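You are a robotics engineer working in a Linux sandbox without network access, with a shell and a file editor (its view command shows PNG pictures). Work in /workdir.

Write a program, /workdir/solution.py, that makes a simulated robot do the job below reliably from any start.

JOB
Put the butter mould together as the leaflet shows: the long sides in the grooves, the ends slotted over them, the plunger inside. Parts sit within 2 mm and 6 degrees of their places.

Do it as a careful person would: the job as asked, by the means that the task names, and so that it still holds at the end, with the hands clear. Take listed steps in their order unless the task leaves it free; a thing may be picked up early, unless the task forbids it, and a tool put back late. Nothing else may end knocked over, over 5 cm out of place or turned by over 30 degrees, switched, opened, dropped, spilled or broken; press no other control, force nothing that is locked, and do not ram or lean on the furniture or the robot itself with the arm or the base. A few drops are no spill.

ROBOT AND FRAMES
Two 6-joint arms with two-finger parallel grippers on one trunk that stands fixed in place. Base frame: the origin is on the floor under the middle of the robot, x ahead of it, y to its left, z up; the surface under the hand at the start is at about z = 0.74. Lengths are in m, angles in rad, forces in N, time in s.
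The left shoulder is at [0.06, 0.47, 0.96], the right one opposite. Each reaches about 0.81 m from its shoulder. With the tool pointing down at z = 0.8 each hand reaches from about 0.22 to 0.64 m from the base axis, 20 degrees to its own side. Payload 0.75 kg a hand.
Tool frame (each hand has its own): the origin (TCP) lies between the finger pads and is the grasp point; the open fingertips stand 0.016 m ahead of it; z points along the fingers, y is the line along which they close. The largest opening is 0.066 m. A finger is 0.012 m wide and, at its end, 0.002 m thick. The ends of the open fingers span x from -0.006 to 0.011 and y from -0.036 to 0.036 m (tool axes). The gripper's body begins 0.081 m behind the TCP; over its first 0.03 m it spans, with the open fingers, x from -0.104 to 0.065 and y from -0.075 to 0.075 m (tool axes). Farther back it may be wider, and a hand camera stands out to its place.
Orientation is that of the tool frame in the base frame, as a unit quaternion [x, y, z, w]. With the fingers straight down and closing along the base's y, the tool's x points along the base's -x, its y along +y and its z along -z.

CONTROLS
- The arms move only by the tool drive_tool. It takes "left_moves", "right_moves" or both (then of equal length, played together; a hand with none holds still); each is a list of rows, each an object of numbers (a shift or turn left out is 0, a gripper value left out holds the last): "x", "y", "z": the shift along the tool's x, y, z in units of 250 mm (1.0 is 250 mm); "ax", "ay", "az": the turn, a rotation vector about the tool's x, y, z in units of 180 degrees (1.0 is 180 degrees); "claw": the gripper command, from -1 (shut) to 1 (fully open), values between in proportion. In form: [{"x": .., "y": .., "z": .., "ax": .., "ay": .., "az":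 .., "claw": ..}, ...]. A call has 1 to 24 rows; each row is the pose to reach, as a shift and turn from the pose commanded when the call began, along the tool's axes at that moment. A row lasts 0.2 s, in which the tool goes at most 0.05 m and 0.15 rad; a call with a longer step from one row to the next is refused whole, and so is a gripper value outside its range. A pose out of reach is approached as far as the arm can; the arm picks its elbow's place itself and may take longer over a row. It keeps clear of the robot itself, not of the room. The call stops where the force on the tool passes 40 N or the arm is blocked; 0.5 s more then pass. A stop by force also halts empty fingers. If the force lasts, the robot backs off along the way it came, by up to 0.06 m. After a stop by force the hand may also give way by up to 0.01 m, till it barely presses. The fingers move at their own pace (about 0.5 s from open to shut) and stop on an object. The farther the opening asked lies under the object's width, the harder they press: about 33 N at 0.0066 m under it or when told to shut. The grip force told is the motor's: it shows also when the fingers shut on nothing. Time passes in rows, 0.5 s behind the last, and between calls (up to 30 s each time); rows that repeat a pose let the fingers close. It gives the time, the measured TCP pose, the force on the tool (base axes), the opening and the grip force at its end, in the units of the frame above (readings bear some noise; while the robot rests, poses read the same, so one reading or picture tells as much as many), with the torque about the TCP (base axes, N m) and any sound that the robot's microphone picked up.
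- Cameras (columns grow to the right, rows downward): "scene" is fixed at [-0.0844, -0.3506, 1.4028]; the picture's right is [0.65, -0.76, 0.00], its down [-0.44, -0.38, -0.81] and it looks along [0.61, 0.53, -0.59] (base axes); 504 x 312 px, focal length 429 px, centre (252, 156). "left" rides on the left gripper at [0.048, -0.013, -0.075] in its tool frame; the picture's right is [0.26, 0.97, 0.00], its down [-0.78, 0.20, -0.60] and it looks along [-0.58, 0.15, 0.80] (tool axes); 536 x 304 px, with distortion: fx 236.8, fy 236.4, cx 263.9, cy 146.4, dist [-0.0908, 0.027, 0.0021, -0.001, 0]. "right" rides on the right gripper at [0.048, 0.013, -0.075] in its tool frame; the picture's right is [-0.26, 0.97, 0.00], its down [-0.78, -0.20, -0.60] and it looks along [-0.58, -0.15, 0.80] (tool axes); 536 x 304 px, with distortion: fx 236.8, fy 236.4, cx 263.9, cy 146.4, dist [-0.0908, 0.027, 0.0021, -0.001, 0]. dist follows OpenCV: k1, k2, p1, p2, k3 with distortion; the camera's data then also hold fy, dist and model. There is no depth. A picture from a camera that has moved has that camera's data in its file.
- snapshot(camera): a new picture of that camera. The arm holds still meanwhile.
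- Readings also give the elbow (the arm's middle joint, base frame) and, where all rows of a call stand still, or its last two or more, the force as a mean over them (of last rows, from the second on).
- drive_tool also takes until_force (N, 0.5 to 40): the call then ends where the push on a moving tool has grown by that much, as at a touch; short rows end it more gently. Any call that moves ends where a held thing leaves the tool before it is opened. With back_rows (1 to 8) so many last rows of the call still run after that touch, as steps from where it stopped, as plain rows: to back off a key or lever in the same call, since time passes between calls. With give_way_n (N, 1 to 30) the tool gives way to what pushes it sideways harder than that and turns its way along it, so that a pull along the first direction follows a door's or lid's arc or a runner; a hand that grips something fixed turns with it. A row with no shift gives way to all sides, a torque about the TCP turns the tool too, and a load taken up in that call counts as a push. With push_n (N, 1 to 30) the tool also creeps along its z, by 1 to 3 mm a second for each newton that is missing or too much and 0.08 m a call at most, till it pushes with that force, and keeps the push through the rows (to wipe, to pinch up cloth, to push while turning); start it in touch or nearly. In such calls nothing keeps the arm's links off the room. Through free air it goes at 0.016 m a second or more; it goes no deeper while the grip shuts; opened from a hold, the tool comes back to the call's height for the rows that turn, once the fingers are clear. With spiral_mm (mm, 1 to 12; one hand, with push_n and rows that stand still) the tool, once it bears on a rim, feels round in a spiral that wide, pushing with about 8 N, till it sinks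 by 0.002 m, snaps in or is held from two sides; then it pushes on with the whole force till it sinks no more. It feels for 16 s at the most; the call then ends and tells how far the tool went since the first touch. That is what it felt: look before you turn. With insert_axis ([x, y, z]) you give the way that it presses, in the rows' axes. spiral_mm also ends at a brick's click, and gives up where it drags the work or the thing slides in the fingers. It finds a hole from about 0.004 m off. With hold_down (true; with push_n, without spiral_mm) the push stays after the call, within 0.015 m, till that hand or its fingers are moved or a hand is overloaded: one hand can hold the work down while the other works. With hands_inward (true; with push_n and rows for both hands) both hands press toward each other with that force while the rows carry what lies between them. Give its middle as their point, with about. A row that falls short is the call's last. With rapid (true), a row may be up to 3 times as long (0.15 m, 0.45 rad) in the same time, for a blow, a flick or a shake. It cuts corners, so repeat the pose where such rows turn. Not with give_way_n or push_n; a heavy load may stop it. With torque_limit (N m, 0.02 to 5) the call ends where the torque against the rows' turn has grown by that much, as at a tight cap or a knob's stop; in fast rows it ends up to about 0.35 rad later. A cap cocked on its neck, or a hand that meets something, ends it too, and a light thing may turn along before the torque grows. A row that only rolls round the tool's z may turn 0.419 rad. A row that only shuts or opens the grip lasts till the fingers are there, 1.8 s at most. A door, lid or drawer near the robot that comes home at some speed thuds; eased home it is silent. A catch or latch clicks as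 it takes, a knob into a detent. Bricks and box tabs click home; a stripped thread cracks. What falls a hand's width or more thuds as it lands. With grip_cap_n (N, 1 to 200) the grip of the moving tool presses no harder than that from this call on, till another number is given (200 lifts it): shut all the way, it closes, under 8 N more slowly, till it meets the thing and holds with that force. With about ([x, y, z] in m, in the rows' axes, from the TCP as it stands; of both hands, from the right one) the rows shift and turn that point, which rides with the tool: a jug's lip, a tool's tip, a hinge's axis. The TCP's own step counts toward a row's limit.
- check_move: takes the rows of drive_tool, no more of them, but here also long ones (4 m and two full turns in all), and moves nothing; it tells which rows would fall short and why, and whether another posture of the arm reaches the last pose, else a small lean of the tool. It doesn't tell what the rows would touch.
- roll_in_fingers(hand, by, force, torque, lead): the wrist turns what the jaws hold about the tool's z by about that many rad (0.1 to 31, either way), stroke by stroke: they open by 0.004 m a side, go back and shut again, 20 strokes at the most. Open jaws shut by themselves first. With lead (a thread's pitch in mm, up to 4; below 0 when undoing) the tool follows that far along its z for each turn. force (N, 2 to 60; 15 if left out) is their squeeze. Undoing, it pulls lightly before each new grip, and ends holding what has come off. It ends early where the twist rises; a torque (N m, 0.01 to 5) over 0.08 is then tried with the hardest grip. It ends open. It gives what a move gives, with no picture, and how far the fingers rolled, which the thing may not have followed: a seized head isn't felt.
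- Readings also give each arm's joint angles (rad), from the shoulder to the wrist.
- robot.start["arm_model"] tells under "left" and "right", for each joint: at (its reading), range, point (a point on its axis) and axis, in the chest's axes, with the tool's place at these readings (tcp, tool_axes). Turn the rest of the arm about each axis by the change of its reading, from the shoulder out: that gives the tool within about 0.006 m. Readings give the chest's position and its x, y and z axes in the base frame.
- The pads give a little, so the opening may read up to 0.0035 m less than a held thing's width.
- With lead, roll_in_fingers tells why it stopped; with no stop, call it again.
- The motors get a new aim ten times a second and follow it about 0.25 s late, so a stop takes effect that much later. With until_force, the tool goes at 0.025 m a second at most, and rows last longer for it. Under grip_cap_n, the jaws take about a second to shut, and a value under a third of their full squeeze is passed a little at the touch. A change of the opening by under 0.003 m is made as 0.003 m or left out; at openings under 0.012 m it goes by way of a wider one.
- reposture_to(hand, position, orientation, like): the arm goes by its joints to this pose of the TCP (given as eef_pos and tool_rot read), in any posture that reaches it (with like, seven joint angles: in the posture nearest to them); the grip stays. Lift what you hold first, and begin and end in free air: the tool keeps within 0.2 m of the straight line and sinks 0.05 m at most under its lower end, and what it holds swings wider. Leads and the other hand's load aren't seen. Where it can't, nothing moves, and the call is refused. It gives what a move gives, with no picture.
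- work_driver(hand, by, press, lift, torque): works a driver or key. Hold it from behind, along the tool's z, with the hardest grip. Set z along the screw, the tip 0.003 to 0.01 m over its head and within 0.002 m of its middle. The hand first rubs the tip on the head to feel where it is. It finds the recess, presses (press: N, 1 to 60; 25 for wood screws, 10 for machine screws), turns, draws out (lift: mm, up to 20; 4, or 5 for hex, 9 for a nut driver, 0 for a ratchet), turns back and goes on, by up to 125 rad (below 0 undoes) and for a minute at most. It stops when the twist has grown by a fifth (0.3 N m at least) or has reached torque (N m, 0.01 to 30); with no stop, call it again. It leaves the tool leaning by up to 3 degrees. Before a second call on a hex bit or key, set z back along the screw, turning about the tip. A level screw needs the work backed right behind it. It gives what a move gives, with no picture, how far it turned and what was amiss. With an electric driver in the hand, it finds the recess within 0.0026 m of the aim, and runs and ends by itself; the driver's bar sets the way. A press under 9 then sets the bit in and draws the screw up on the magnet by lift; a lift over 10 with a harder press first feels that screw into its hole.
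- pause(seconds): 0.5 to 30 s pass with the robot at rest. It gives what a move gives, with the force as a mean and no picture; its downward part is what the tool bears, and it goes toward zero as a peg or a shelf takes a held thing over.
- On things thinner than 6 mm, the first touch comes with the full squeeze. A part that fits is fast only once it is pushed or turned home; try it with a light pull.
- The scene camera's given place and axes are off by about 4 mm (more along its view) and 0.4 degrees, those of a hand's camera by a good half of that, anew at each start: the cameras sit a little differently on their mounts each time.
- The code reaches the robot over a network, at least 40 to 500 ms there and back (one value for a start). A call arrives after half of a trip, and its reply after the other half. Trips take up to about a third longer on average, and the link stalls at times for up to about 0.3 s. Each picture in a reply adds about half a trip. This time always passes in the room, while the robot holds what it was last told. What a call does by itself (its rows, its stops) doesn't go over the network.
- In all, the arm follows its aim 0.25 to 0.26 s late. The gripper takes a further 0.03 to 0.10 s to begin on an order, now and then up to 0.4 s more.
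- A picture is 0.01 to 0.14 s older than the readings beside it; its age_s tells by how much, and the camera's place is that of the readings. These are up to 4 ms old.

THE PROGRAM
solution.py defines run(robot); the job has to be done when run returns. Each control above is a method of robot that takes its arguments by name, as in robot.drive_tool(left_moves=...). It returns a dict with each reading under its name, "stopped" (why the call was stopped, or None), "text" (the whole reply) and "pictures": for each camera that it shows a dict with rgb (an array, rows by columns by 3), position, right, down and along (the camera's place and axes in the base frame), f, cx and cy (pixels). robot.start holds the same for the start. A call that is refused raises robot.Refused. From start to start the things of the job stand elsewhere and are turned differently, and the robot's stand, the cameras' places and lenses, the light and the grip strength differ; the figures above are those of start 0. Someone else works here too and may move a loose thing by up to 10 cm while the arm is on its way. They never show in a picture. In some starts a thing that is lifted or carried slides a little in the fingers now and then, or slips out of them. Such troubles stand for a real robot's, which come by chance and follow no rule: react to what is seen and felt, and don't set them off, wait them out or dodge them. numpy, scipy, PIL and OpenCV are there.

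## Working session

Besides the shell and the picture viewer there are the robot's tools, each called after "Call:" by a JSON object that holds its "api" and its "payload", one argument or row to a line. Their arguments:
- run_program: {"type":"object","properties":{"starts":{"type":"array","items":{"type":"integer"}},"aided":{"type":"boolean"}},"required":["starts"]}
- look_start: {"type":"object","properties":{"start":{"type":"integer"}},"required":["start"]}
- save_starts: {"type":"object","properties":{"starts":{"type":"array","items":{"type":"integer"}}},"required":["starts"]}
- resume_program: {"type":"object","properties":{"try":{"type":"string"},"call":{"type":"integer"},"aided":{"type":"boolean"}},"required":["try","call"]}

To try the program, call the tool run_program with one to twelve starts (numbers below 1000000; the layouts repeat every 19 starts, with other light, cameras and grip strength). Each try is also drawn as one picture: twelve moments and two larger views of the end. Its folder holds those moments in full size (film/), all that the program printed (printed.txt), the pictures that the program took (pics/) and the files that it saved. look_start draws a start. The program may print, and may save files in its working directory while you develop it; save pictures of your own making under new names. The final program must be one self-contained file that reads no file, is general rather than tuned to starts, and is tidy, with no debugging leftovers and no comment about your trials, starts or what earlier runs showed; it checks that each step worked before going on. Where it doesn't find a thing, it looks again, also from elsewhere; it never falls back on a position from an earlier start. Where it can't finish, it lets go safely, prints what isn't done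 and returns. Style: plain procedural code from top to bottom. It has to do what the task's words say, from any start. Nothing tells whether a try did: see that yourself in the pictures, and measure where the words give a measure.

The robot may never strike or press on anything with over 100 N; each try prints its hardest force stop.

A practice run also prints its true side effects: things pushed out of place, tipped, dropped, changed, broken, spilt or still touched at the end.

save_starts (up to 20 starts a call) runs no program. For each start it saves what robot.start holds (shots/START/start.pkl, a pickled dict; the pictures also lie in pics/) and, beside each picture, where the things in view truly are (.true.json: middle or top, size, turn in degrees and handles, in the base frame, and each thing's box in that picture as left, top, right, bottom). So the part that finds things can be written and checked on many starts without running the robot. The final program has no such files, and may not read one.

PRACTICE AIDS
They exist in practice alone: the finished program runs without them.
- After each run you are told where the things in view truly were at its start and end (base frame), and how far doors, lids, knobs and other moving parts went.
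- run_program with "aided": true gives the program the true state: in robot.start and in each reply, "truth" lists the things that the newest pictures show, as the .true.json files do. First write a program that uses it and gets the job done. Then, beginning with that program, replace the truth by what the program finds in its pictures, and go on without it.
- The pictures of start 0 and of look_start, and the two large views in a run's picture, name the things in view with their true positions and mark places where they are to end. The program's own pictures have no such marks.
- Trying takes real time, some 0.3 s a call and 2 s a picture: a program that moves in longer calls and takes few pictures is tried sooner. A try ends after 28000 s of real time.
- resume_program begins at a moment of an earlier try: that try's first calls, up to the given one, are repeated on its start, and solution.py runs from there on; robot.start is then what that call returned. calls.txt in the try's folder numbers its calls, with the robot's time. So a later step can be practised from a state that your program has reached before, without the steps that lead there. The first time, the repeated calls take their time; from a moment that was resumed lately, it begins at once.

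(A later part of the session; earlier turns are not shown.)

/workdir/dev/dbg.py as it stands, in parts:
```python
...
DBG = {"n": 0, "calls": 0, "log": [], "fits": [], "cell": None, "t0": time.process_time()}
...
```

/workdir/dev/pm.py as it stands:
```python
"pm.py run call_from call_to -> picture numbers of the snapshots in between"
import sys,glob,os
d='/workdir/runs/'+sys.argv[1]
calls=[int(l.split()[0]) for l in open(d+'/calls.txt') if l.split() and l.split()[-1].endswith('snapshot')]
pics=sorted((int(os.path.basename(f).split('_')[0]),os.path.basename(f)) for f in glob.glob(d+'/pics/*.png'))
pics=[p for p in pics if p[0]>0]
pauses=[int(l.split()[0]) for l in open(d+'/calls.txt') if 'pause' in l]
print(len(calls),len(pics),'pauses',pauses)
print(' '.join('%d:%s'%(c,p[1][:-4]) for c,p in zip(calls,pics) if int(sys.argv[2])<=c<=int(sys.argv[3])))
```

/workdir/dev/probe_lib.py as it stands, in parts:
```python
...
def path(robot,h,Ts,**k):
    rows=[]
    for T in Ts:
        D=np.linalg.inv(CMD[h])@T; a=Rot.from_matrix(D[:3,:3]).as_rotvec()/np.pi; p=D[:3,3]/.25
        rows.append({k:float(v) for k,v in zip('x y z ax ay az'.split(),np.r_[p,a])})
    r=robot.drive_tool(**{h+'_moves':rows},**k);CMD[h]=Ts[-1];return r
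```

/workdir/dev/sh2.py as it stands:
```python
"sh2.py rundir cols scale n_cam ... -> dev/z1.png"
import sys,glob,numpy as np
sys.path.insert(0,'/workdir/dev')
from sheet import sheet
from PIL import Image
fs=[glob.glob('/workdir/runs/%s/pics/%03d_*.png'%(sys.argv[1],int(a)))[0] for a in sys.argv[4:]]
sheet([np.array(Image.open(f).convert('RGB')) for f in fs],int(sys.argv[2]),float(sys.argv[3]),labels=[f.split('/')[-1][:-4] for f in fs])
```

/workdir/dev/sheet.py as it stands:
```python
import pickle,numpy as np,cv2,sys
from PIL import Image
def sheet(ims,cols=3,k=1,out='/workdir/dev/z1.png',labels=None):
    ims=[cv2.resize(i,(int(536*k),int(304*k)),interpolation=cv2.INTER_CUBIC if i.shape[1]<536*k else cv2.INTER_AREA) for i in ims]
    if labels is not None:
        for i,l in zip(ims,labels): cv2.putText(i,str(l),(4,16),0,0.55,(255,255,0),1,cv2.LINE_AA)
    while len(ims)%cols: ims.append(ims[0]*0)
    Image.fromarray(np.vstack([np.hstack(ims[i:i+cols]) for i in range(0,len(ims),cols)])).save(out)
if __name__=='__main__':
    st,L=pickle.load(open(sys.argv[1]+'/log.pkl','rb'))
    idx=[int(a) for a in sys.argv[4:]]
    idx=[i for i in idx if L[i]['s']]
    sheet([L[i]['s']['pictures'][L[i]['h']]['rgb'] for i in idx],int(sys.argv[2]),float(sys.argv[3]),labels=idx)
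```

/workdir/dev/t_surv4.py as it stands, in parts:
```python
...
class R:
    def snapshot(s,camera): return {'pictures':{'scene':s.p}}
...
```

View /workdir/dev/z1.png

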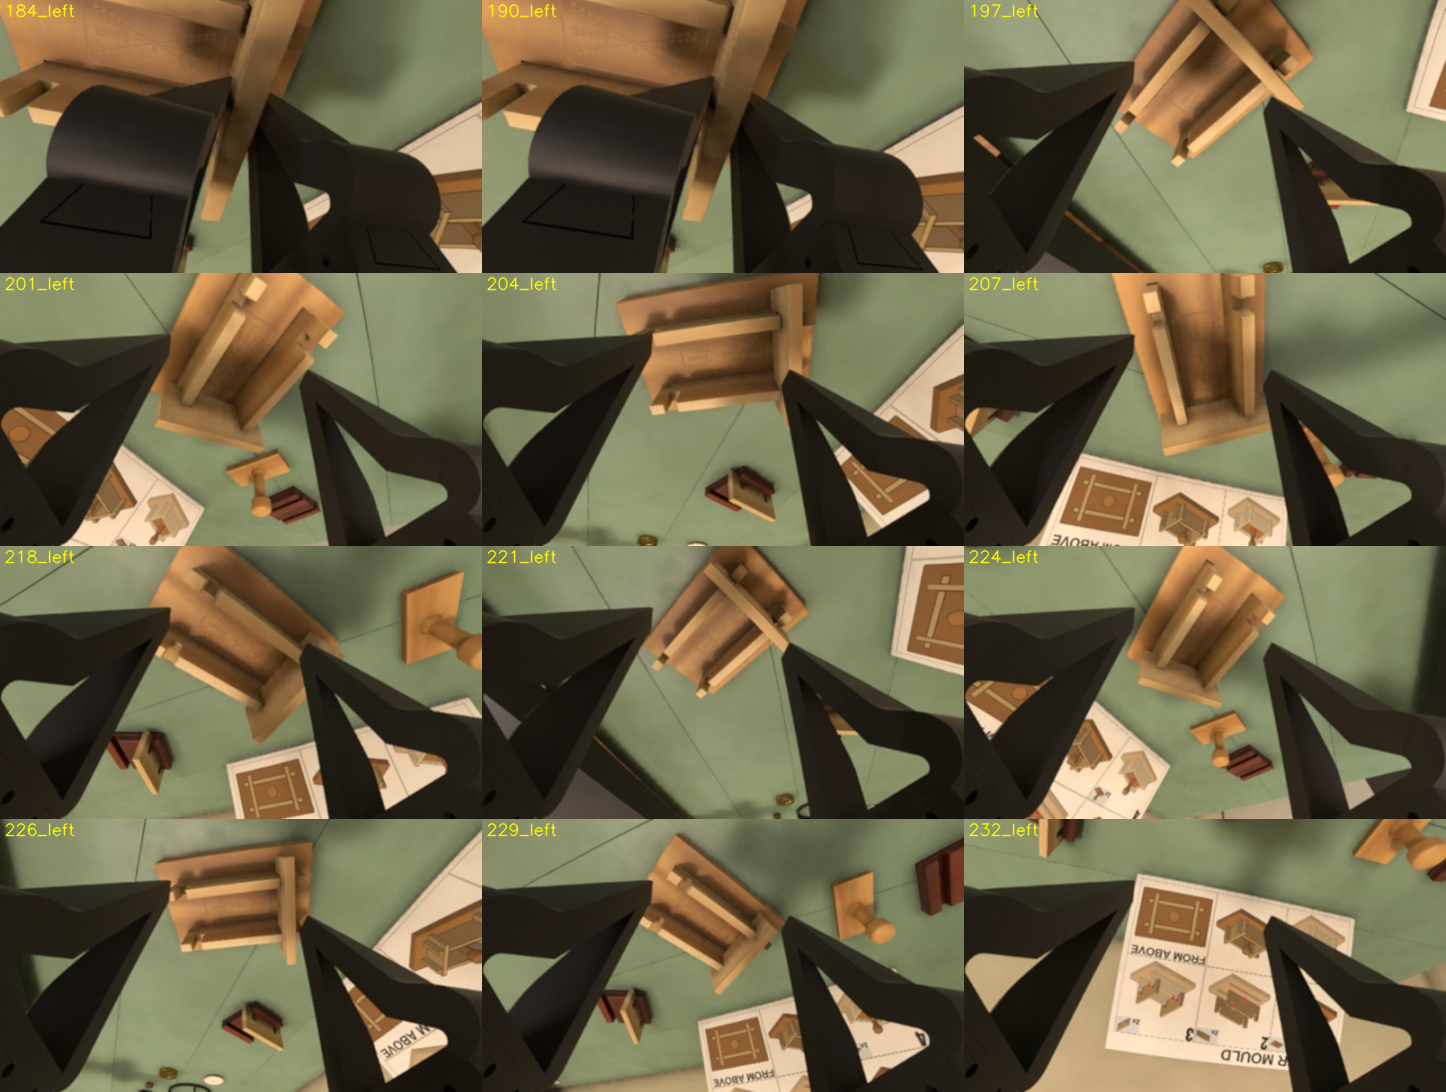

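```bash
cd /workdir
cat dev/build.sh; cat dev/dbg.py; cat > solution.py <<'E'
def run(robot):
    for t in robot.snapshot(camera="scene").get("truth", []):
        print(t)
E
```

```text
#!/bin/sh
# build.sh [final | testfile [file after the hooks]]
cd /workdir
if [ "$1" = final ]; then cat src/p1.py src/p2.py src/p3.py src/p4.py src/p5.py | grep -v '^ *say(' > solution.py
else cat src/p1.py src/p2.py src/p3.py src/p4.py src/p5.py $1 dev/dbg.py $2 > solution.py; fi
python -c "compile(open('solution.py').read(),'s','exec')" && wc -l solution.py


# ======== development hooks
import pickle, time, traceback, os
np.set_printoptions(linewidth=200, suppress=True, precision=2)
DBG = {"n": 0, "calls": 0, "log": [], "fits": [], "cell": None, "t0": time.process_time()}
def fmt(pose):
    v = to_vector(pose); return "[%.1f %.1f %.1f | %.2f %.2f %.2f]" % (*v[:3] / MM, *v[3:] / DEG)
_out = open("dbg.txt", "w")
def say(*a): print("c%d p%d" % (DBG["calls"], DBG["n"]), *a, flush=True, file=_out)
class Spy:
    def __init__(s, r): s.r = r; s.start = r.start; s.Refused = r.Refused
    def __getattr__(s, k):
        def f(**a):
            DBG["calls"] += 1
            hand = DBG.get("drop"); key = f"{hand}_moves"
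            if k == "drive_tool" and key in a and len(a[key]) > 5 and abs(a[key][-1].get("x", 0)) + abs(a[key][-1].get("y", 0)) > 0.3:
                rows = a[key]; n = int(RNG.integers(1, len(rows) - 1)); DBG["drop"] = None; DBG["calls"] += 1
                s.r.drive_tool(**{key: rows[:n - 1] + [dict(r, claw=1.0) for r in rows[n - 1:n + 2]]})
                o = s.r.drive_tool(**{key: [{"claw": -1.0}] * 3}); o["stopped"] = "INJECTED at row %d of %d" % (n, len(rows))
            else: o = getattr(s.r, k)(**a)
            DBG["reply"] = o
            if k == "snapshot":
                DBG["n"] += 1; DBG["truth"] = o.get("truth")
            elif o.get("stopped"): say("STOP", o["stopped"], o["left_eef_pos"], o["right_eef_pos"])
            return o
        return f
_make_view = make_view
def make_view(picture):
    v = _make_view(picture)
    DBG["log"].append({"n": DBG["n"], "call": DBG["calls"], "picture": picture, "fits": [], "truth": DBG.get("truth")}); DBG["view"] = v
    return v
_hide = hide_fingers
def hide_fingers(view, tool, opening, *a):
    DBG["log"][-1].setdefault("fingers", (tool, opening)); _hide(view, tool, opening, *a)
_fit_edges = fit_edges
def fit_edges(view, shape, guess, spread, others, *a, **k):
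    f = _fit_edges(view, shape, guess, spread, others, *a, **k)
    small = lambda s: {k: (v.astype(np.float32) if k != "stuff" else v) for k, v in s.items()}
    DBG["log"][-1]["fits"].append(dict(shape=small(shape), guess=guess, spread=spread, a=a, k=k, fit=f,
                                       others=[({"boxes": s["boxes"], "stuff": s["stuff"]}, p) for s, p in others]))
    return f
_sight = sight
def sight(cell, arm, view, name):
    before = cell["things"][name]["pose"]; n = len(DBG["log"][-1]["fits"])
    ok = _sight(cell, arm, view, name); F = DBG["log"][-1]["fits"][n:]; f = max((x["fit"] for x in F), key=lambda f: f.get("merit", 0))
    DBG["log"][-1]["fits"][n:] = [x for x in F if x["fit"] is f]
    say("sight", arm["hand"], name, "ok" if ok else "FAILED", "fits", len(F), "m%.2f s%.0f z%.1f" % (f["match"], f["support"], f.get("surprise", 0)),
        "moved", fmt(inv(before) @ cell["things"][name]["pose"]))
    return ok
_measure_part = measure_part
def measure_part(cell, arm, view, name, *a):
    g = inv(true_camera(arm)) @ pose_of(cell, name); n = len(DBG["log"][-1]["fits"]); f = _measure_part(cell, arm, view, name, *a)
    F = DBG["log"][-1]["fits"]; stay = F[n]["fit"]; F[n:] = [x for x in F[n:] if x["fit"]["pose"] is f["pose"]][:1]
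    say("part", name, "SLID(%.2f/%.0f)" % (stay["even"], stay["support"]) if f["slid"] else "ok", "e%.2f s%.0f" % (f["even"], f["support"]), "moved", fmt(inv(g) @ f["pose"]), truth_error(cell, name))
    return f
NAMES = {"long": "long mould side", "end": "short mould end", "plunger": "butter mould plunger", "base": "butter mould base"}
def truth_error(cell, name):
    kind = cell["things"][name]["kind"]; T = DBG.get("truth") or []
    if isinstance(T, dict): T = T.get("things", [])
    c = carry(pose_of(cell, name), np.array([0, 0, {"long": .03, "end": .0263, "plunger": .043, "base": .011}[kind]]))
    T = [t for t in T if t["name"] == NAMES[kind]]
    if not T: return ""
    t = min(T, key=lambda t: norm(t["centre"] - c)); return "true-est %s tilt %s" % (np.round((t["centre"] - c) / MM), t.get("tilt"))
def truth_on_base(cell, name, place):
    kind = cell["things"][name]["kind"]; T = DBG.get("truth") or []
    if isinstance(T, dict): T = T.get("things", [])
    tb = [t for t in T if t["name"] == NAMES["base"]]; tp = [t for t in T if t["name"] == NAMES[kind]]
    if not tb or not tp: return ""
    B = shift(*tb[0]["centre"]) @ turn("z", tb[0]["yaw"] * DEG) @ shift(z=-.011)
    if cell["things"]["base"]["pose"][:3, 0] @ B[:3, 0] < 0: B = B @ HALF_TURN
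    F = inv(B @ place @ shift(z={"long": .03, "end": .0263, "plunger": .043}[kind]))
    t = min(tp, key=lambda t: norm(carry(F, np.array(t["centre"]))))
    return "TRUE %s tilt %s" % (np.round(carry(F, np.array(t["centre"])) / MM, 1), t.get("tilt"))
def truth_list(kind):
    T = DBG.get("truth") or []
    if isinstance(T, dict): T = T.get("things", [])
    return ["%s yaw %s tilt %s" % (np.round(np.array(t["centre"]) * 1000), t.get("yaw"), t.get("tilt")) for t in T if t["name"] == NAMES[kind]]
_search_astray = search_astray
def search_astray(cell, view, camera, name, point, hints):
    t = time.process_time(); pose = _search_astray(cell, view, camera, name, point, hints); E = DBG["log"][-1]; th = cell["things"][name]; ok = pose is not None
    E["astray"] = dict(name=name, camera=camera, things=copy.deepcopy(cell["things"]), others=bodies_around(cell, name, camera), hints=hints, point=point)
    E["fits"] = [x for x in E["fits"] if ok and np.allclose(camera @ x["fit"]["pose"], pose)][:1]
    th["pose"] = pose
    say("SEARCH", name, "hint" * len(hints), ok and "e%.2f s%.0f %s" % (E["fits"][0]["fit"]["even"], E["fits"][0]["fit"]["support"], fmt(pose)), ok and truth_error(cell, name), "" if ok else truth_list(th["kind"]), "%.0fs" % (time.process_time() - t))
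    th["pose"] = None
    return pose
_make_arm = make_arm
def make_arm(robot, hand):
    DBG[hand] = _make_arm(robot, hand); return DBG[hand]
_run = run
def run(robot):
    global RNG
    RNG = np.random.default_rng([int(abs(v) * 1e4) for v in robot.start["left_eef_pos"]] + [globals().get("SEED", 0)])
    try: (resume_at(*RESUME) if "RESUME" in globals() else _run)(Spy(robot))
    finally:
        for h in ("left", "right"):
            if h in DBG: e = DBG[h]["errors"]; say(h, "offsets", e[OFFSET] / DEG, "mount", e[MOUNT] / np.repeat([MM, DEG], 3))
        print("cpu %.0f s, pictures %d" % (time.process_time() - DBG["t0"], DBG["n"]))
        pickle.dump(DBG["log"], open("log.pkl", "wb"))
# checkpoints: runs/X/state.pkl = list of (calls, label, args, cell)
import copy
DBG["states"] = []
def checkpoint(cell, label, *args):
    c = copy.deepcopy({k: ({h: {a: b for a, b in arm.items() if a != "robot"} for h, arm in v.items()} if k == "arms" else v) for k, v in cell.items() if k != "robot"})
    args = tuple(a["hand"] if isinstance(a, dict) else a for a in args)
    DBG["states"].append((DBG["calls"], label, args, c)); say("CHECKPOINT", label, *[a for a in args if isinstance(a, str)])
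    pickle.dump(DBG["states"], open("state.pkl", "wb"))
def restore(robot, rundir, call):
    _, label, args, cell = [s for s in pickle.load(open("/workdir/runs/%s/state.pkl" % rundir, "rb")) if s[0] == call][0]
    cell["robot"] = robot; DBG["calls"] = call
    for t in cell["things"].values():
        for k, v in dict(astray=False, last_seen=None, tries=0, pinches=0).items(): t.setdefault(k, v)
    for h, arm in cell["arms"].items(): arm["robot"] = robot; DBG[h] = arm; arm.setdefault("bias", np.zeros(6)); arm.setdefault("settled", False); arm.setdefault("home", shift(*SHOULDER[h]) @ shift(0.27, 0, 0.04) @ HALF_TURN @ POINT_DOWN)
    return cell, args
def resume_at(rundir, call, label=None):
    "replaces run: continue from a checkpoint"
    def run(robot):
        cell, args = restore(robot, rundir, call)
        if label == "recover": recover(cell)
        if label == "fit": persist(cell, lambda c: fit_in(c, *args), 1)
        done = persist(cell, globals().get("STEP", assemble), globals().get("RETRIES", 6)); print("done", done)
        persist(cell, withdraw, 2)
    return run
def _mark(name):
    old = globals()[name]
    def new(cell, *a): checkpoint(cell, name, *a); return old(cell, *a)
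    globals()[name] = new
for _n in ("fetch", "fit_in", "recover", "inspect", "hand_over", "take", "find_lost"):
    if _n in globals(): _mark(_n)
```

Call:
{"api": "resume_program", "payload": {
  "try": "063_start600",
  "call": 173,
  "aided": true
}}

```text
start 600: the program ran to its end; ended at 309 s after 1 calls; force stops 0; side effects: none; picture: runs/064_start600/film.png
truly, at the start (base frame, m): butter mould base middle [0.52, 0.123, 0.751], turned -150.0 degrees; long mould side middle [0.534, 0.541, 0.778], turned 15.0 degrees; short mould end middle [0.631, -0.07, 0.774], turned -24.0 degrees; long mould side middle [0.549, 0.487, 0.778], turned 15.0 degrees; short mould end middle [0.608, -0.121, 0.774], turned -24.0 degrees; butter mould plunger middle [0.549, 0.365, 0.783], turned 3.0 degrees; draining block middle [0.62, -0.096, 0.75], turned -114.0 degrees
truly, at the end (base frame, m): butter mould base middle [0.48, 0.152, 0.751], turned -150.0 degrees; long mould side middle [0.461, 0.184, 0.785], turned 30.0 degrees; short mould end middle [0.63, -0.071, 0.774], turned -22.0 degrees; long mould side middle [0.496, 0.127, 0.785], turned 30.0 degrees; short mould end middle [0.523, 0.186, 0.808], turned 120.0 degrees; butter mould plunger middle [0.549, 0.365, 0.783], turned 3.0 degrees; knurled brass nut middle [0.46, -0.55, 0.746], turned -90.0 degrees; new flame crown middle [0.5, -0.43, 0.747], turned -90.0 degrees; draining block middle [0.619, -0.097, 0.75], turned -112.0 degrees; burnt flame crown middle [0.46, -0.64, 0.747], turned -90.0 degrees; pan support middle [0.6, -0.56, 0.759], turned -90.0 degrees; leaflet middle [0.816, 0.238, 0.873], turned -89.0 degrees; enamel burner cap middle [0.64, -0.42, 0.744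], turned -90.0 degrees; draining block middle [0.542, 0.514, 0.75], turned -75.0 degrees
{'name': 'butter mould base', 'centre': [0.48, 0.152, 0.751], 'size': [0.19, 0.135, 0.022], 'yaw': -150.0, 'tilt': 0, 'foot_top_z': [0.74, 0.762]}
{'name': 'long mould side', 'centre': [0.461, 0.184, 0.785], 'size': [0.15, 0.01, 0.06], 'yaw': 30.0, 'tilt': 9, 'foot_top_z': [0.755, 0.816]}
{'name': 'short mould end', 'centre': [0.63, -0.071, 0.774], 'size': [0.112, 0.01, 0.053], 'yaw': -22.0, 'tilt': 0, 'foot_top_z': [0.748, 0.801]}
{'name': 'long mould side', 'centre': [0.496, 0.127, 0.785], 'size': [0.15, 0.01, 0.06], 'yaw': 30.0, 'tilt': 9, 'foot_top_z': [0.755, 0.816]}
{'name': 'short mould end', 'centre': [0.523, 0.186, 0.808], 'size': [0.112, 0.01, 0.053], 'yaw': 120.0, 'tilt': 11, 'foot_top_z': [0.772, 0.845]}
{'name': 'butter mould plunger', 'centre': [0.549, 0.365, 0.783], 'size': [0.099, 0.055, 0.087], 'yaw': 3.0, 'tilt': 0, 'foot_top_z': [0.74, 0.827]}
{'name': 'knurled brass nut', 'centre': [0.46, -0.55, 0.746], 'size': [0.026, 0.026, 0.013], 'yaw': -90.0, 'tilt': 0, 'foot_top_z': [0.74, 0.753]}
{'name': 'draining block', 'centre': [0.619, -0.097, 0.75], 'size': [0.1, 0.09, 0.02], 'yaw': -112.0, 'tilt': 0, 'foot_top_z': [0.74, 0.76]}
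{'name': 'burnt flame crown', 'centre': [0.46, -0.64, 0.747], 'size': [0.056, 0.056, 0.014], 'yaw': -90.0, 'tilt': 0, 'foot_top_z': [0.74, 0.754]}
{'name': 'pan support', 'centre': [0.6, -0.56, 0.759], 'size': [0.15, 0.15, 0.038], 'yaw': -90.0, 'tilt': 0, 'foot_top_z': [0.74, 0.778]}
{'name': 'leaflet', 'centre': [0.816, 0.238, 0.873], 'size': [0.42, 0.193, 0.265], 'yaw': -89.0, 'tilt': 0, 'foot_top_z': [0.74, 1.005]}
{'name': 'enamel burner cap', 'centre': [0.64, -0.42, 0.744], 'size': [0.06, 0.06, 0.009], 'yaw': -90.0, 'tilt': 0, 'foot_top_z': [0.74, 0.749]}
{'name': 'draining block', 'centre': [0.542, 0.514, 0.75], 'size': [0.1, 0.09, 0.02], 'yaw': -75.0, 'tilt': 0, 'foot_top_z': [0.74, 0.76]}
```

```bash
cd /workdir; cp dev/final_063.py solution.py
python dev/pm.py 063_start611 0 330; python dev/pm.py 063_start601 0 90; grep -n -i "stop" runs/063_start611/calls.txt | cut -c1-200
```

```text
206 206 pauses [28, 68, 109, 144, 179, 218, 256, 290, 334, 441, 463, 485]
5:006_scene 7:009_right 11:014_left 13:016_left 15:019_left 17:021_left 19:024_left 21:026_left 23:029_left 26:032_left 38:047_left 40:049_left 43:053_left 45:056_left 47:059_left 49:062_left 51:064_left 53:066_left 58:072_left 62:077_right 67:083_right 79:097_left 86:105_left 88:108_left 90:110_left 92:112_left 94:114_left 99:120_left 103:125_right 108:131_right 120:144_left 127:152_left 129:154_left 132:157_left 134:160_left 136:163_left 138:166_left 140:168_left 142:170_left 154:183_left 156:185_left 158:187_left 160:189_left 162:191_left 164:193_left 169:199_left 173:203_right 178:209_right 190:221_left 197:229_left 199:231_left 201:233_left 203:235_left 208:240_left 212:245_right 217:250_right 229:263_left 236:271_left 238:273_left 241:276_left 243:278_left 245:281_left 247:284_left 249:286_left 251:288_left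 266:303_left 268:305_left 271:309_left 273:311_left 275:314_left 277:316_left 279:318_left 281:321_left 283:323_left 288:328_left 300:340_left 302:342_left 305:345_left 307:348_left 309:350_left 311:353_left 313:355_left 315:357_left 317:359_left 319:361_left 324:366_left 328:370_right
105 105 pauses [27, 47]
5:006_scene 7:009_right 11:014_left 13:016_left 15:019_left 17:021_left 19:024_left 21:026_left 23:029_left 37:046_left 39:048_left 41:051_left 43:053_left 57:071_left 59:073_left 61:076_left 69:086_left 71:088_left 73:091_left 75:093_left 77:096_left 80:099_left 82:102_left 84:104_left 86:106_left
```

View /workdir/runs/063_start611/film.png

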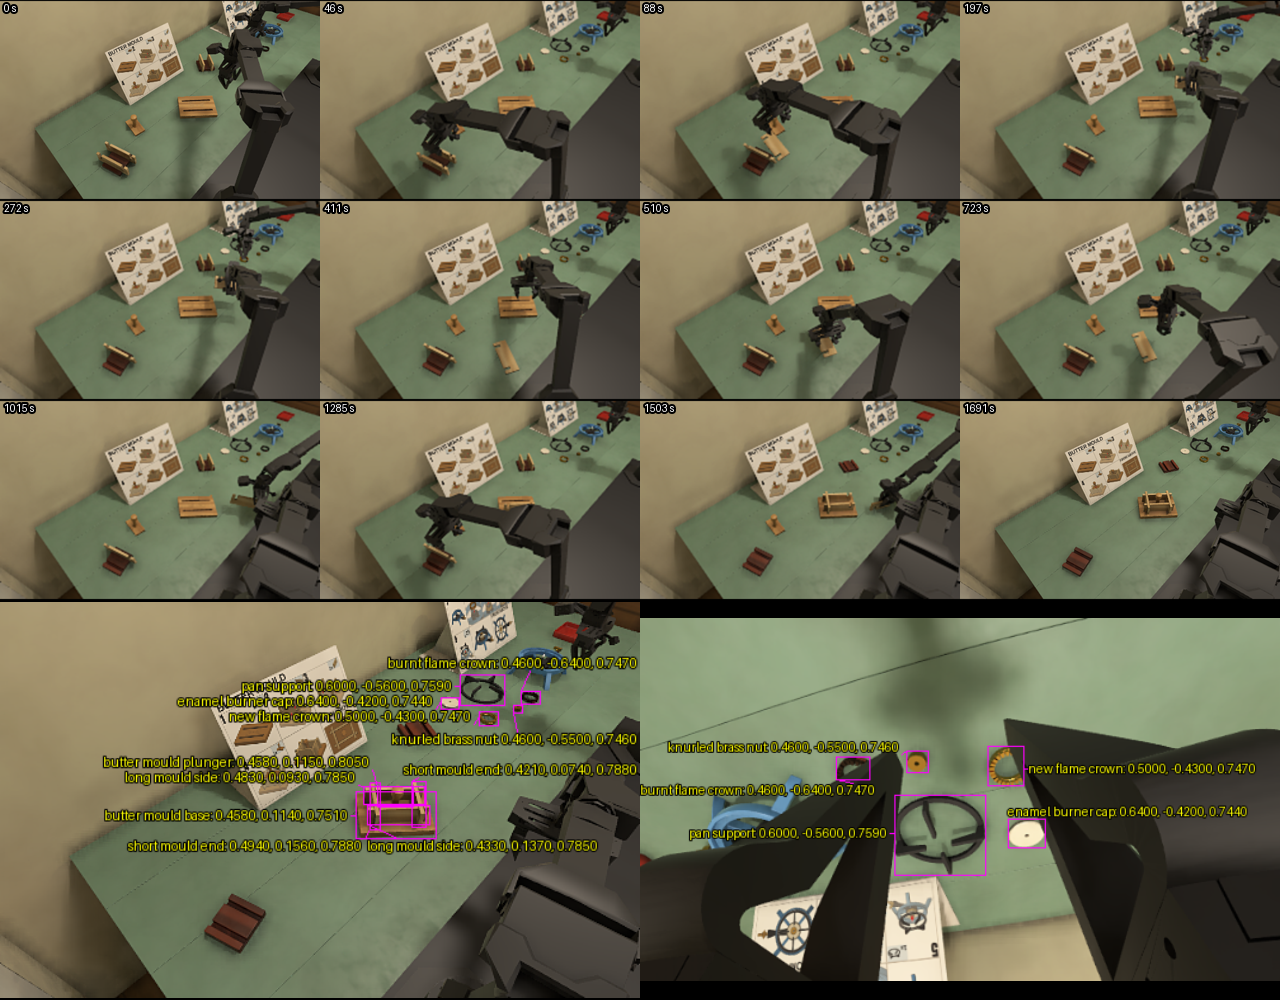

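```bash
cd /workdir; python dev/pm.py 063_start611 330 520; python dev/sh2.py 063_start611 3 0.9 64 66 72 77 83 131 209 250 193 199 235 240
```

```text
206 206 pauses [28, 68, 109, 144, 179, 218, 256, 290, 334, 441, 463, 485]
333:375_right 345:388_left 352:395_left 354:397_left 356:399_left 358:401_left 360:403_left 365:409_left 369:413_right 374:418_right 376:420_right 378:422_right 380:424_right 389:433_right 391:436_right 400:445_left 402:447_left 404:449_left 407:452_left 409:454_left 411:456_left 413:458_left 416:461_left 418:463_left 424:470_left 429:475_left 432:478_left 434:480_left 436:482_left 438:484_left 440:486_left 451:497_left 453:500_left 456:503_left 458:505_left 460:507_left 462:509_left 473:520_left 475:522_left 478:525_left 480:527_left 482:530_left 484:532_left 495:543_left 497:545_left 500:548_left 502:550_left 504:552_left 506:555_left 508:557_left 510:559_left 513:562_left 516:565_left 518:567_left 520:569_left
```

View /workdir/dev/z1.png

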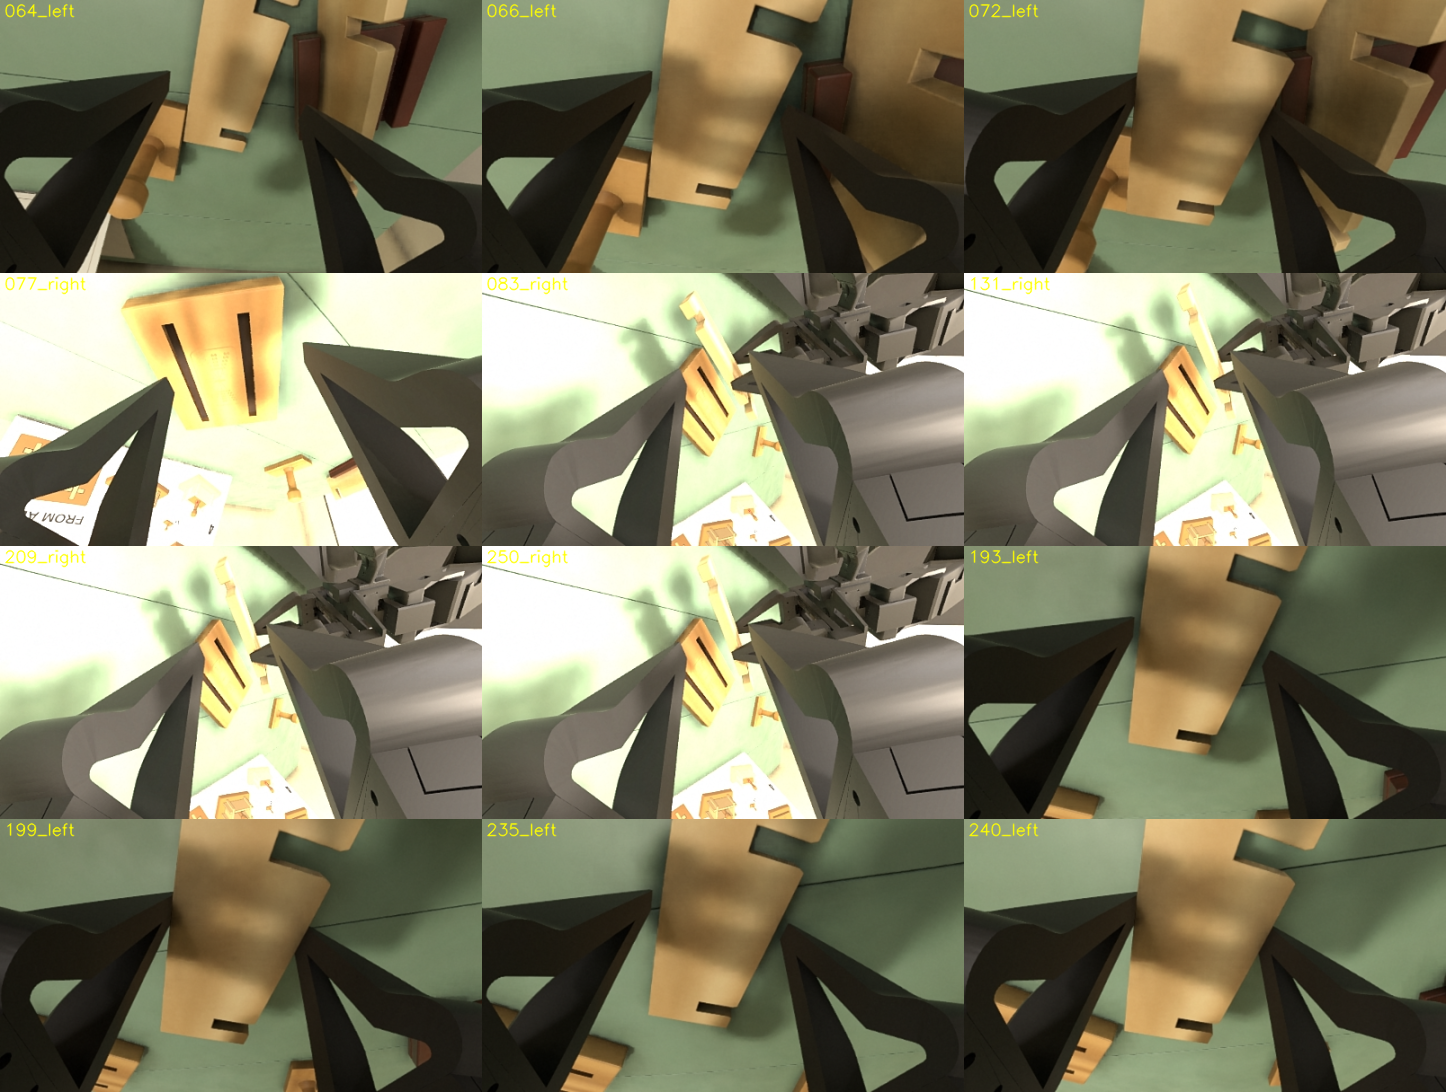

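```bash
cd /workdir
cat > dev/t_expo.py <<'E'
import glob,os,numpy as np,re
from PIL import Image
seen={}
for d in sorted(glob.glob('runs/*_start*'))+sorted(glob.glob('shots/*')):
    s=int(re.search(r'(\d+)$',d).group(1))
    if s in seen: continue
    r={}
    for cam in ('left','right','scene'):
        f=d+'/pics/000_%s.png'%cam
        if not os.path.exists(f):
            g=sorted(glob.glob(d+'/pics/*%s*.png'%cam))
            if not g: continue
            f=g[0]
        a=np.array(Image.open(f).convert('RGB')).astype(float)
        r[cam]=((a[...,1]>250).mean(),np.percentile(a[...,1],75))
    if len(r)==3: seen[s]=(r,d)
print(len(seen))
for cam in ('left','right','scene'):
    L=sorted(((r[cam][1],r[cam][0],s,d) for s,(r,d) in seen.items()),reverse=True)
    print(cam,'brightest',[(s,int(p),round(f,2),'run' if d.startswith('runs') else 'shot') for p,f,s,d in L[:12]])
    print(cam,'darkest',[(s,int(p),'run' if d.startswith('runs') else 'shot') for p,f,s,d in L[-8:]], 'median',L[len(L)//2][0])
E
python dev/t_expo.py
```

```text
156
left brightest [(407, 228, np.float64(0.07), 'run'), (501, 194, np.float64(0.04), 'shot'), (547, 192, np.float64(0.0), 'run'), (604, 192, np.float64(0.0), 'run'), (548, 189, np.float64(0.05), 'shot'), (404, 180, np.float64(0.0), 'run'), (503, 178, np.float64(0.06), 'shot'), (603, 177, np.float64(0.01), 'run'), (507, 175, np.float64(0.02), 'shot'), (310, 172, np.float64(0.04), 'run'), (557, 172, np.float64(0.03), 'shot'), (444, 172, np.float64(0.0), 'run')]
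left darkest [(303, 129, 'run'), (540, 128, 'run'), (515, 128, 'run'), (505, 127, 'shot'), (516, 126, 'shot'), (406, 123, 'run'), (609, 121, 'run'), (222, 108, 'run')] median 148.0
right brightest [(611, 255, np.float64(0.51), 'run'), (533, 229, np.float64(0.05), 'shot'), (310, 192, np.float64(0.03), 'run'), (607, 189, np.float64(0.01), 'run'), (313, 182, np.float64(0.02), 'run'), (548, 181, np.float64(0.02), 'shot'), (409, 180, np.float64(0.01), 'run'), (602, 177, np.float64(0.01), 'run'), (405, 176, np.float64(0.02), 'run'), (501, 175, np.float64(0.0), 'shot'), (222, 174, np.float64(0.0), 'run'), (557, 174, np.float64(0.0), 'shot')]
right darkest [(218, 129, 'run'), (513, 127, 'shot'), (207, 127, 'run'), (7, 127, 'shot'), (514, 123, 'shot'), (528, 120, 'shot'), (230, 120, 'run'), (235, 119, 'run')] median 150.0
scene brightest [(534, 186, np.float64(0.02), 'shot'), (8, 167, np.float64(0.0), 'shot'), (402, 167, np.float64(0.0), 'run'), (557, 165, np.float64(0.0), 'shot'), (518, 163, np.float64(0.0), 'shot'), (546, 160, np.float64(0.0), 'shot'), (305, 160, np.float64(0.0), 'run'), (547, 160, np.float64(0.0), 'run'), (604, 159, np.float64(0.0), 'run'), (115, 159, np.float64(0.0), 'run'), (11, 159, np.float64(0.0), 'shot'), (558, 159, np.float64(0.0), 'run')]
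scene darkest [(225, 116, 'run'), (530, 115, 'shot'), (610, 114, 'run'), (5, 113, 'run'), (500, 112, 'shot'), (217, 109, 'run'), (304, 107, 'run'), (463, 105, 'run')] median 132.0
```

```bash
cd /workdir; python dev/sh2.py 063_start611 3 0.9 478 480 482 484 486 503 505 507 509 548 550 555; cp dev/z1.png dev/z2.png;  python dev/sh2.py 063_start601 3 0.9 21 24 26 29 46 48 51 53 71 73 76 86
```

```text
(no output)
```

View /workdir/dev/z2.png

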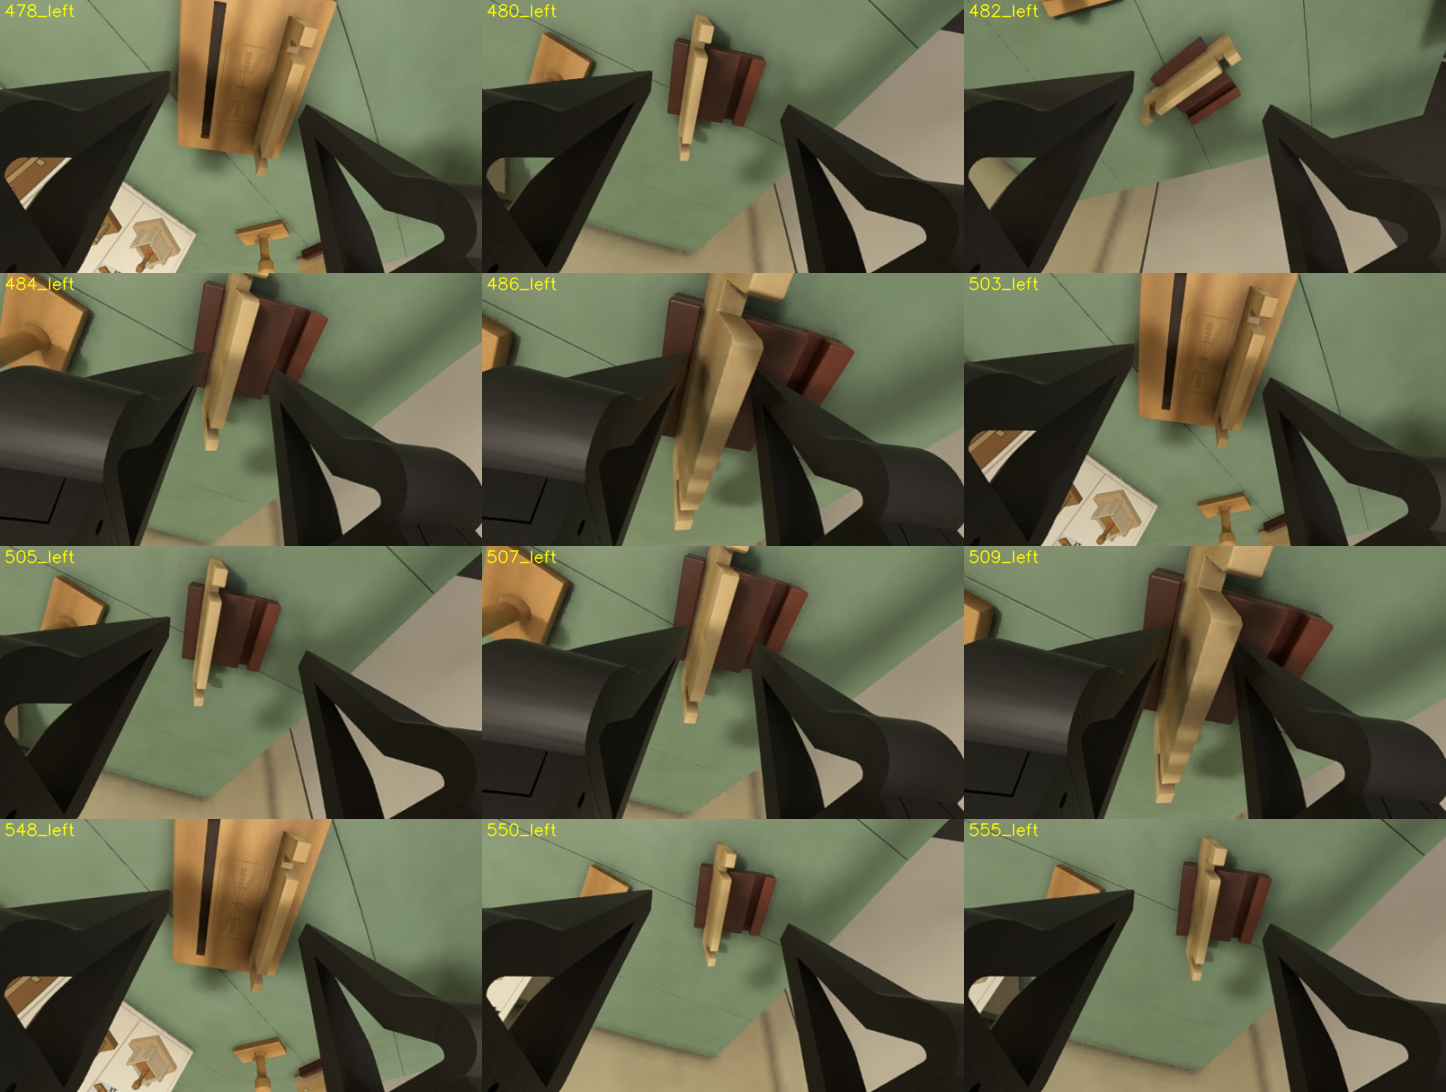

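View /workdir/dev/z1.png

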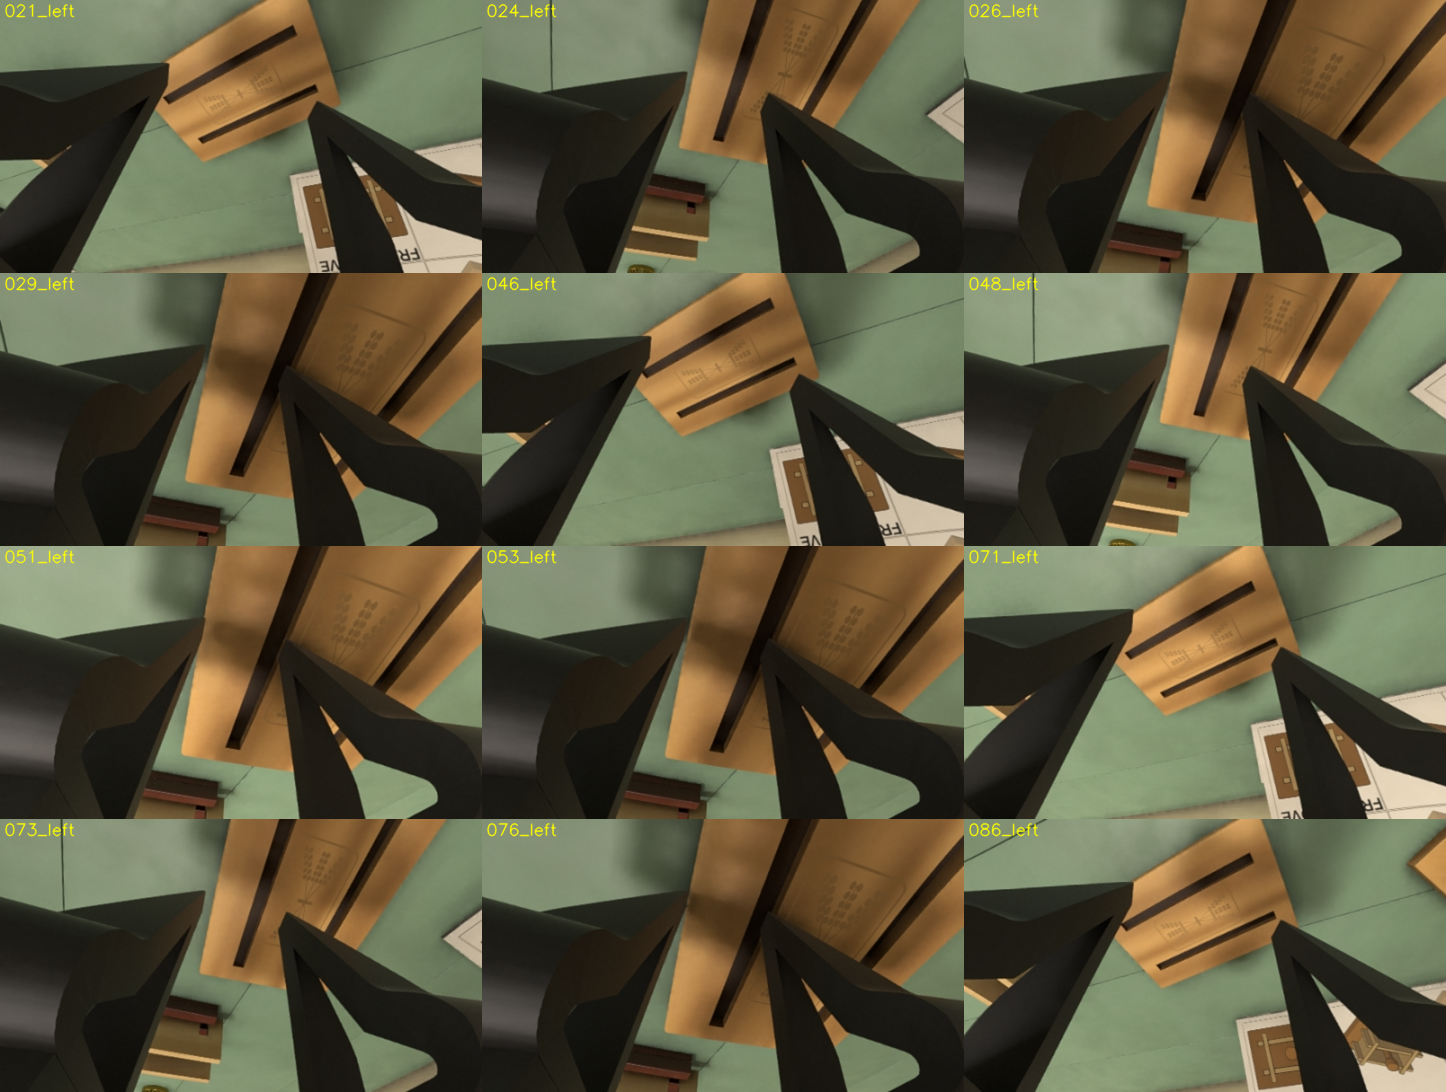

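```bash
cd /workdir; mkdir -p dev/src_063 && cp src/*.py dev/src_063/; cat > dev/r7.py <<'E'


class Enough(BaseException): pass
_say7 = say
def say(*a):
    _say7(*a)
    if a[0] == "TROUBLE" and any(k in str(a[1]) for k in ("base isn't as", "didn't get to its place", "long rack has moved")):
        DBG["enough"] = True
_recover7 = recover
def recover(cell):
    _recover7(cell)
    if DBG.get("enough"): raise Enough()
_run7 = run
def run(robot):
    try: _run7(robot)
    except Enough: print("stopped on purpose")
E
dev/build.sh "" dev/r7.py
```

```text
2196 solution.py
```

Call:
{"api": "run_program", "payload": {
  "starts": [600,610,611],
  "aided": true
}}

```text
start 600: the program ran to its end; ended at 840 s after 492 calls; force stops 0; side effects: none; picture: runs/065_start600/film.png
truly, at the start (base frame, m): butter mould base middle [0.52, 0.123, 0.751], turned -150.0 degrees; long mould side middle [0.534, 0.541, 0.778], turned 15.0 degrees; short mould end middle [0.631, -0.07, 0.774], turned -24.0 degrees; long mould side middle [0.549, 0.487, 0.778], turned 15.0 degrees; short mould end middle [0.608, -0.121, 0.774], turned -24.0 degrees; butter mould plunger middle [0.549, 0.365, 0.783], turned 3.0 degrees; draining block middle [0.62, -0.096, 0.75], turned -114.0 degrees
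truly, at the end (base frame, m): butter mould base middle [0.481, 0.152, 0.751], turned -150.0 degrees; long mould side middle [0.463, 0.18, 0.785], turned 30.0 degrees; short mould end middle [0.432, 0.124, 0.789], turned 120.0 degrees; long mould side middle [0.497, 0.123, 0.785], turned 30.0 degrees; short mould end middle [0.528, 0.179, 0.788], turned 120.0 degrees; butter mould plunger middle [0.48, 0.151, 0.805], turned 29.0 degrees; knurled brass nut middle [0.46, -0.55, 0.746], turned -90.0 degrees; new flame crown middle [0.5, -0.43, 0.747], turned -90.0 degrees; draining block middle [0.541, 0.514, 0.75], turned -75.0 degrees; burnt flame crown middle [0.46, -0.64, 0.747], turned -90.0 degrees; pan support middle [0.6, -0.56, 0.759], turned -90.0 degrees; enamel burner cap middle [0.64, -0.42, 0.744], turned -90.0 degrees
The mould is together.
cpu 47 s, pictures 157

start 610: the program ran to its end; ended at 504 s after 304 calls; force stops 0; side effects: none; picture: runs/065_start610/film.png
truly, at the start (base frame, m): butter mould base middle [0.522, 0.15, 0.751], turned 148.0 degrees; long mould side middle [0.453, 0.587, 0.778], turned -23.0 degrees; short mould end middle [0.446, -0.133, 0.774], turned 9.0 degrees; long mould side middle [0.431, 0.536, 0.778], turned -23.0 degrees; short mould end middle [0.454, -0.189, 0.774], turned 9.0 degrees; butter mould plunger middle [0.568, 0.37, 0.783], turned -179.0 degrees; draining block middle [0.45, -0.161, 0.75], turned -81.0 degrees
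truly, at the end (base frame, m): butter mould base middle [0.447, 0.196, 0.751], turned 148.0 degrees; long mould side middle [0.43, 0.168, 0.785], turned -32.0 degrees; short mould end middle [0.4, 0.226, 0.788], turned 58.0 degrees; long mould side middle [0.464, 0.224, 0.785], turned -32.0 degrees; short mould end middle [0.494, 0.167, 0.788], turned 58.0 degrees; butter mould plunger middle [0.448, 0.196, 0.805], turned 148.0 degrees; knurled brass nut middle [0.46, -0.55, 0.746], turned -90.0 degrees; new flame crown middle [0.5, -0.43, 0.747], turned -90.0 degrees; burnt flame crown middle [0.46, -0.64, 0.747], turned -90.0 degrees; pan support middle [0.6, -0.56, 0.759], turned -90.0 degrees; enamel burner cap middle [0.64, -0.42, 0.744], turned -90.0 degrees; draining block middle [0.452, -0.164, 0.75], turned -82.0 degrees
Trouble: the base has moved
The mould is together.
cpu 33 s, pictures 92

start 611: the program ran to its end; ended at 527 s after 310 calls; force stops 0; side effects: none; picture: runs/065_start611/film.png
truly, at the start (base frame, m): butter mould base middle [0.459, 0.114, 0.751], turned 48.0 degrees; long mould side middle [0.496, 0.619, 0.778], turned 18.0 degrees; short mould end middle [0.655, -0.172, 0.774], turned -39.0 degrees; long mould side middle [0.514, 0.566, 0.778], turned 18.0 degrees; short mould end middle [0.62, -0.216, 0.774], turned -39.0 degrees; butter mould plunger middle [0.595, 0.422, 0.783], turned -9.0 degrees; new flame crown middle [0.5, -0.43, 0.747], turned -90.0 degrees; draining block middle [0.638, -0.194, 0.75], turned -129.0 degrees; enamel burner cap middle [0.64, -0.42, 0.744], turned -90.0 degrees; knurled brass nut middle [0.46, -0.55, 0.746], turned -90.0 degrees; pan support middle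 [0.6, -0.56, 0.759], turned -90.0 degrees
truly, at the end (base frame, m): butter mould base middle [0.459, 0.114, 0.751], turned 48.0 degrees; long mould side middle [0.434, 0.136, 0.785], turned -132.0 degrees; short mould end middle [0.421, 0.074, 0.788], turned 138.0 degrees; long mould side middle [0.483, 0.092, 0.785], turned -132.0 degrees; short mould end middle [0.495, 0.155, 0.788], turned 138.0 degrees; butter mould plunger middle [0.458, 0.114, 0.805], turned -132.0 degrees; knurled brass nut middle [0.46, -0.55, 0.746], turned -90.0 degrees; new flame crown middle [0.5, -0.43, 0.747], turned -90.0 degrees; burnt flame crown middle [0.46, -0.64, 0.747], turned -90.0 degrees; pan support middle [0.6, -0.56, 0.759], turned -90.0 degrees; enamel burner cap middle [0.64, -0.42, 0.744], turned -90.0 degrees
The mould is together.
cpu 34 s, pictures 93
```

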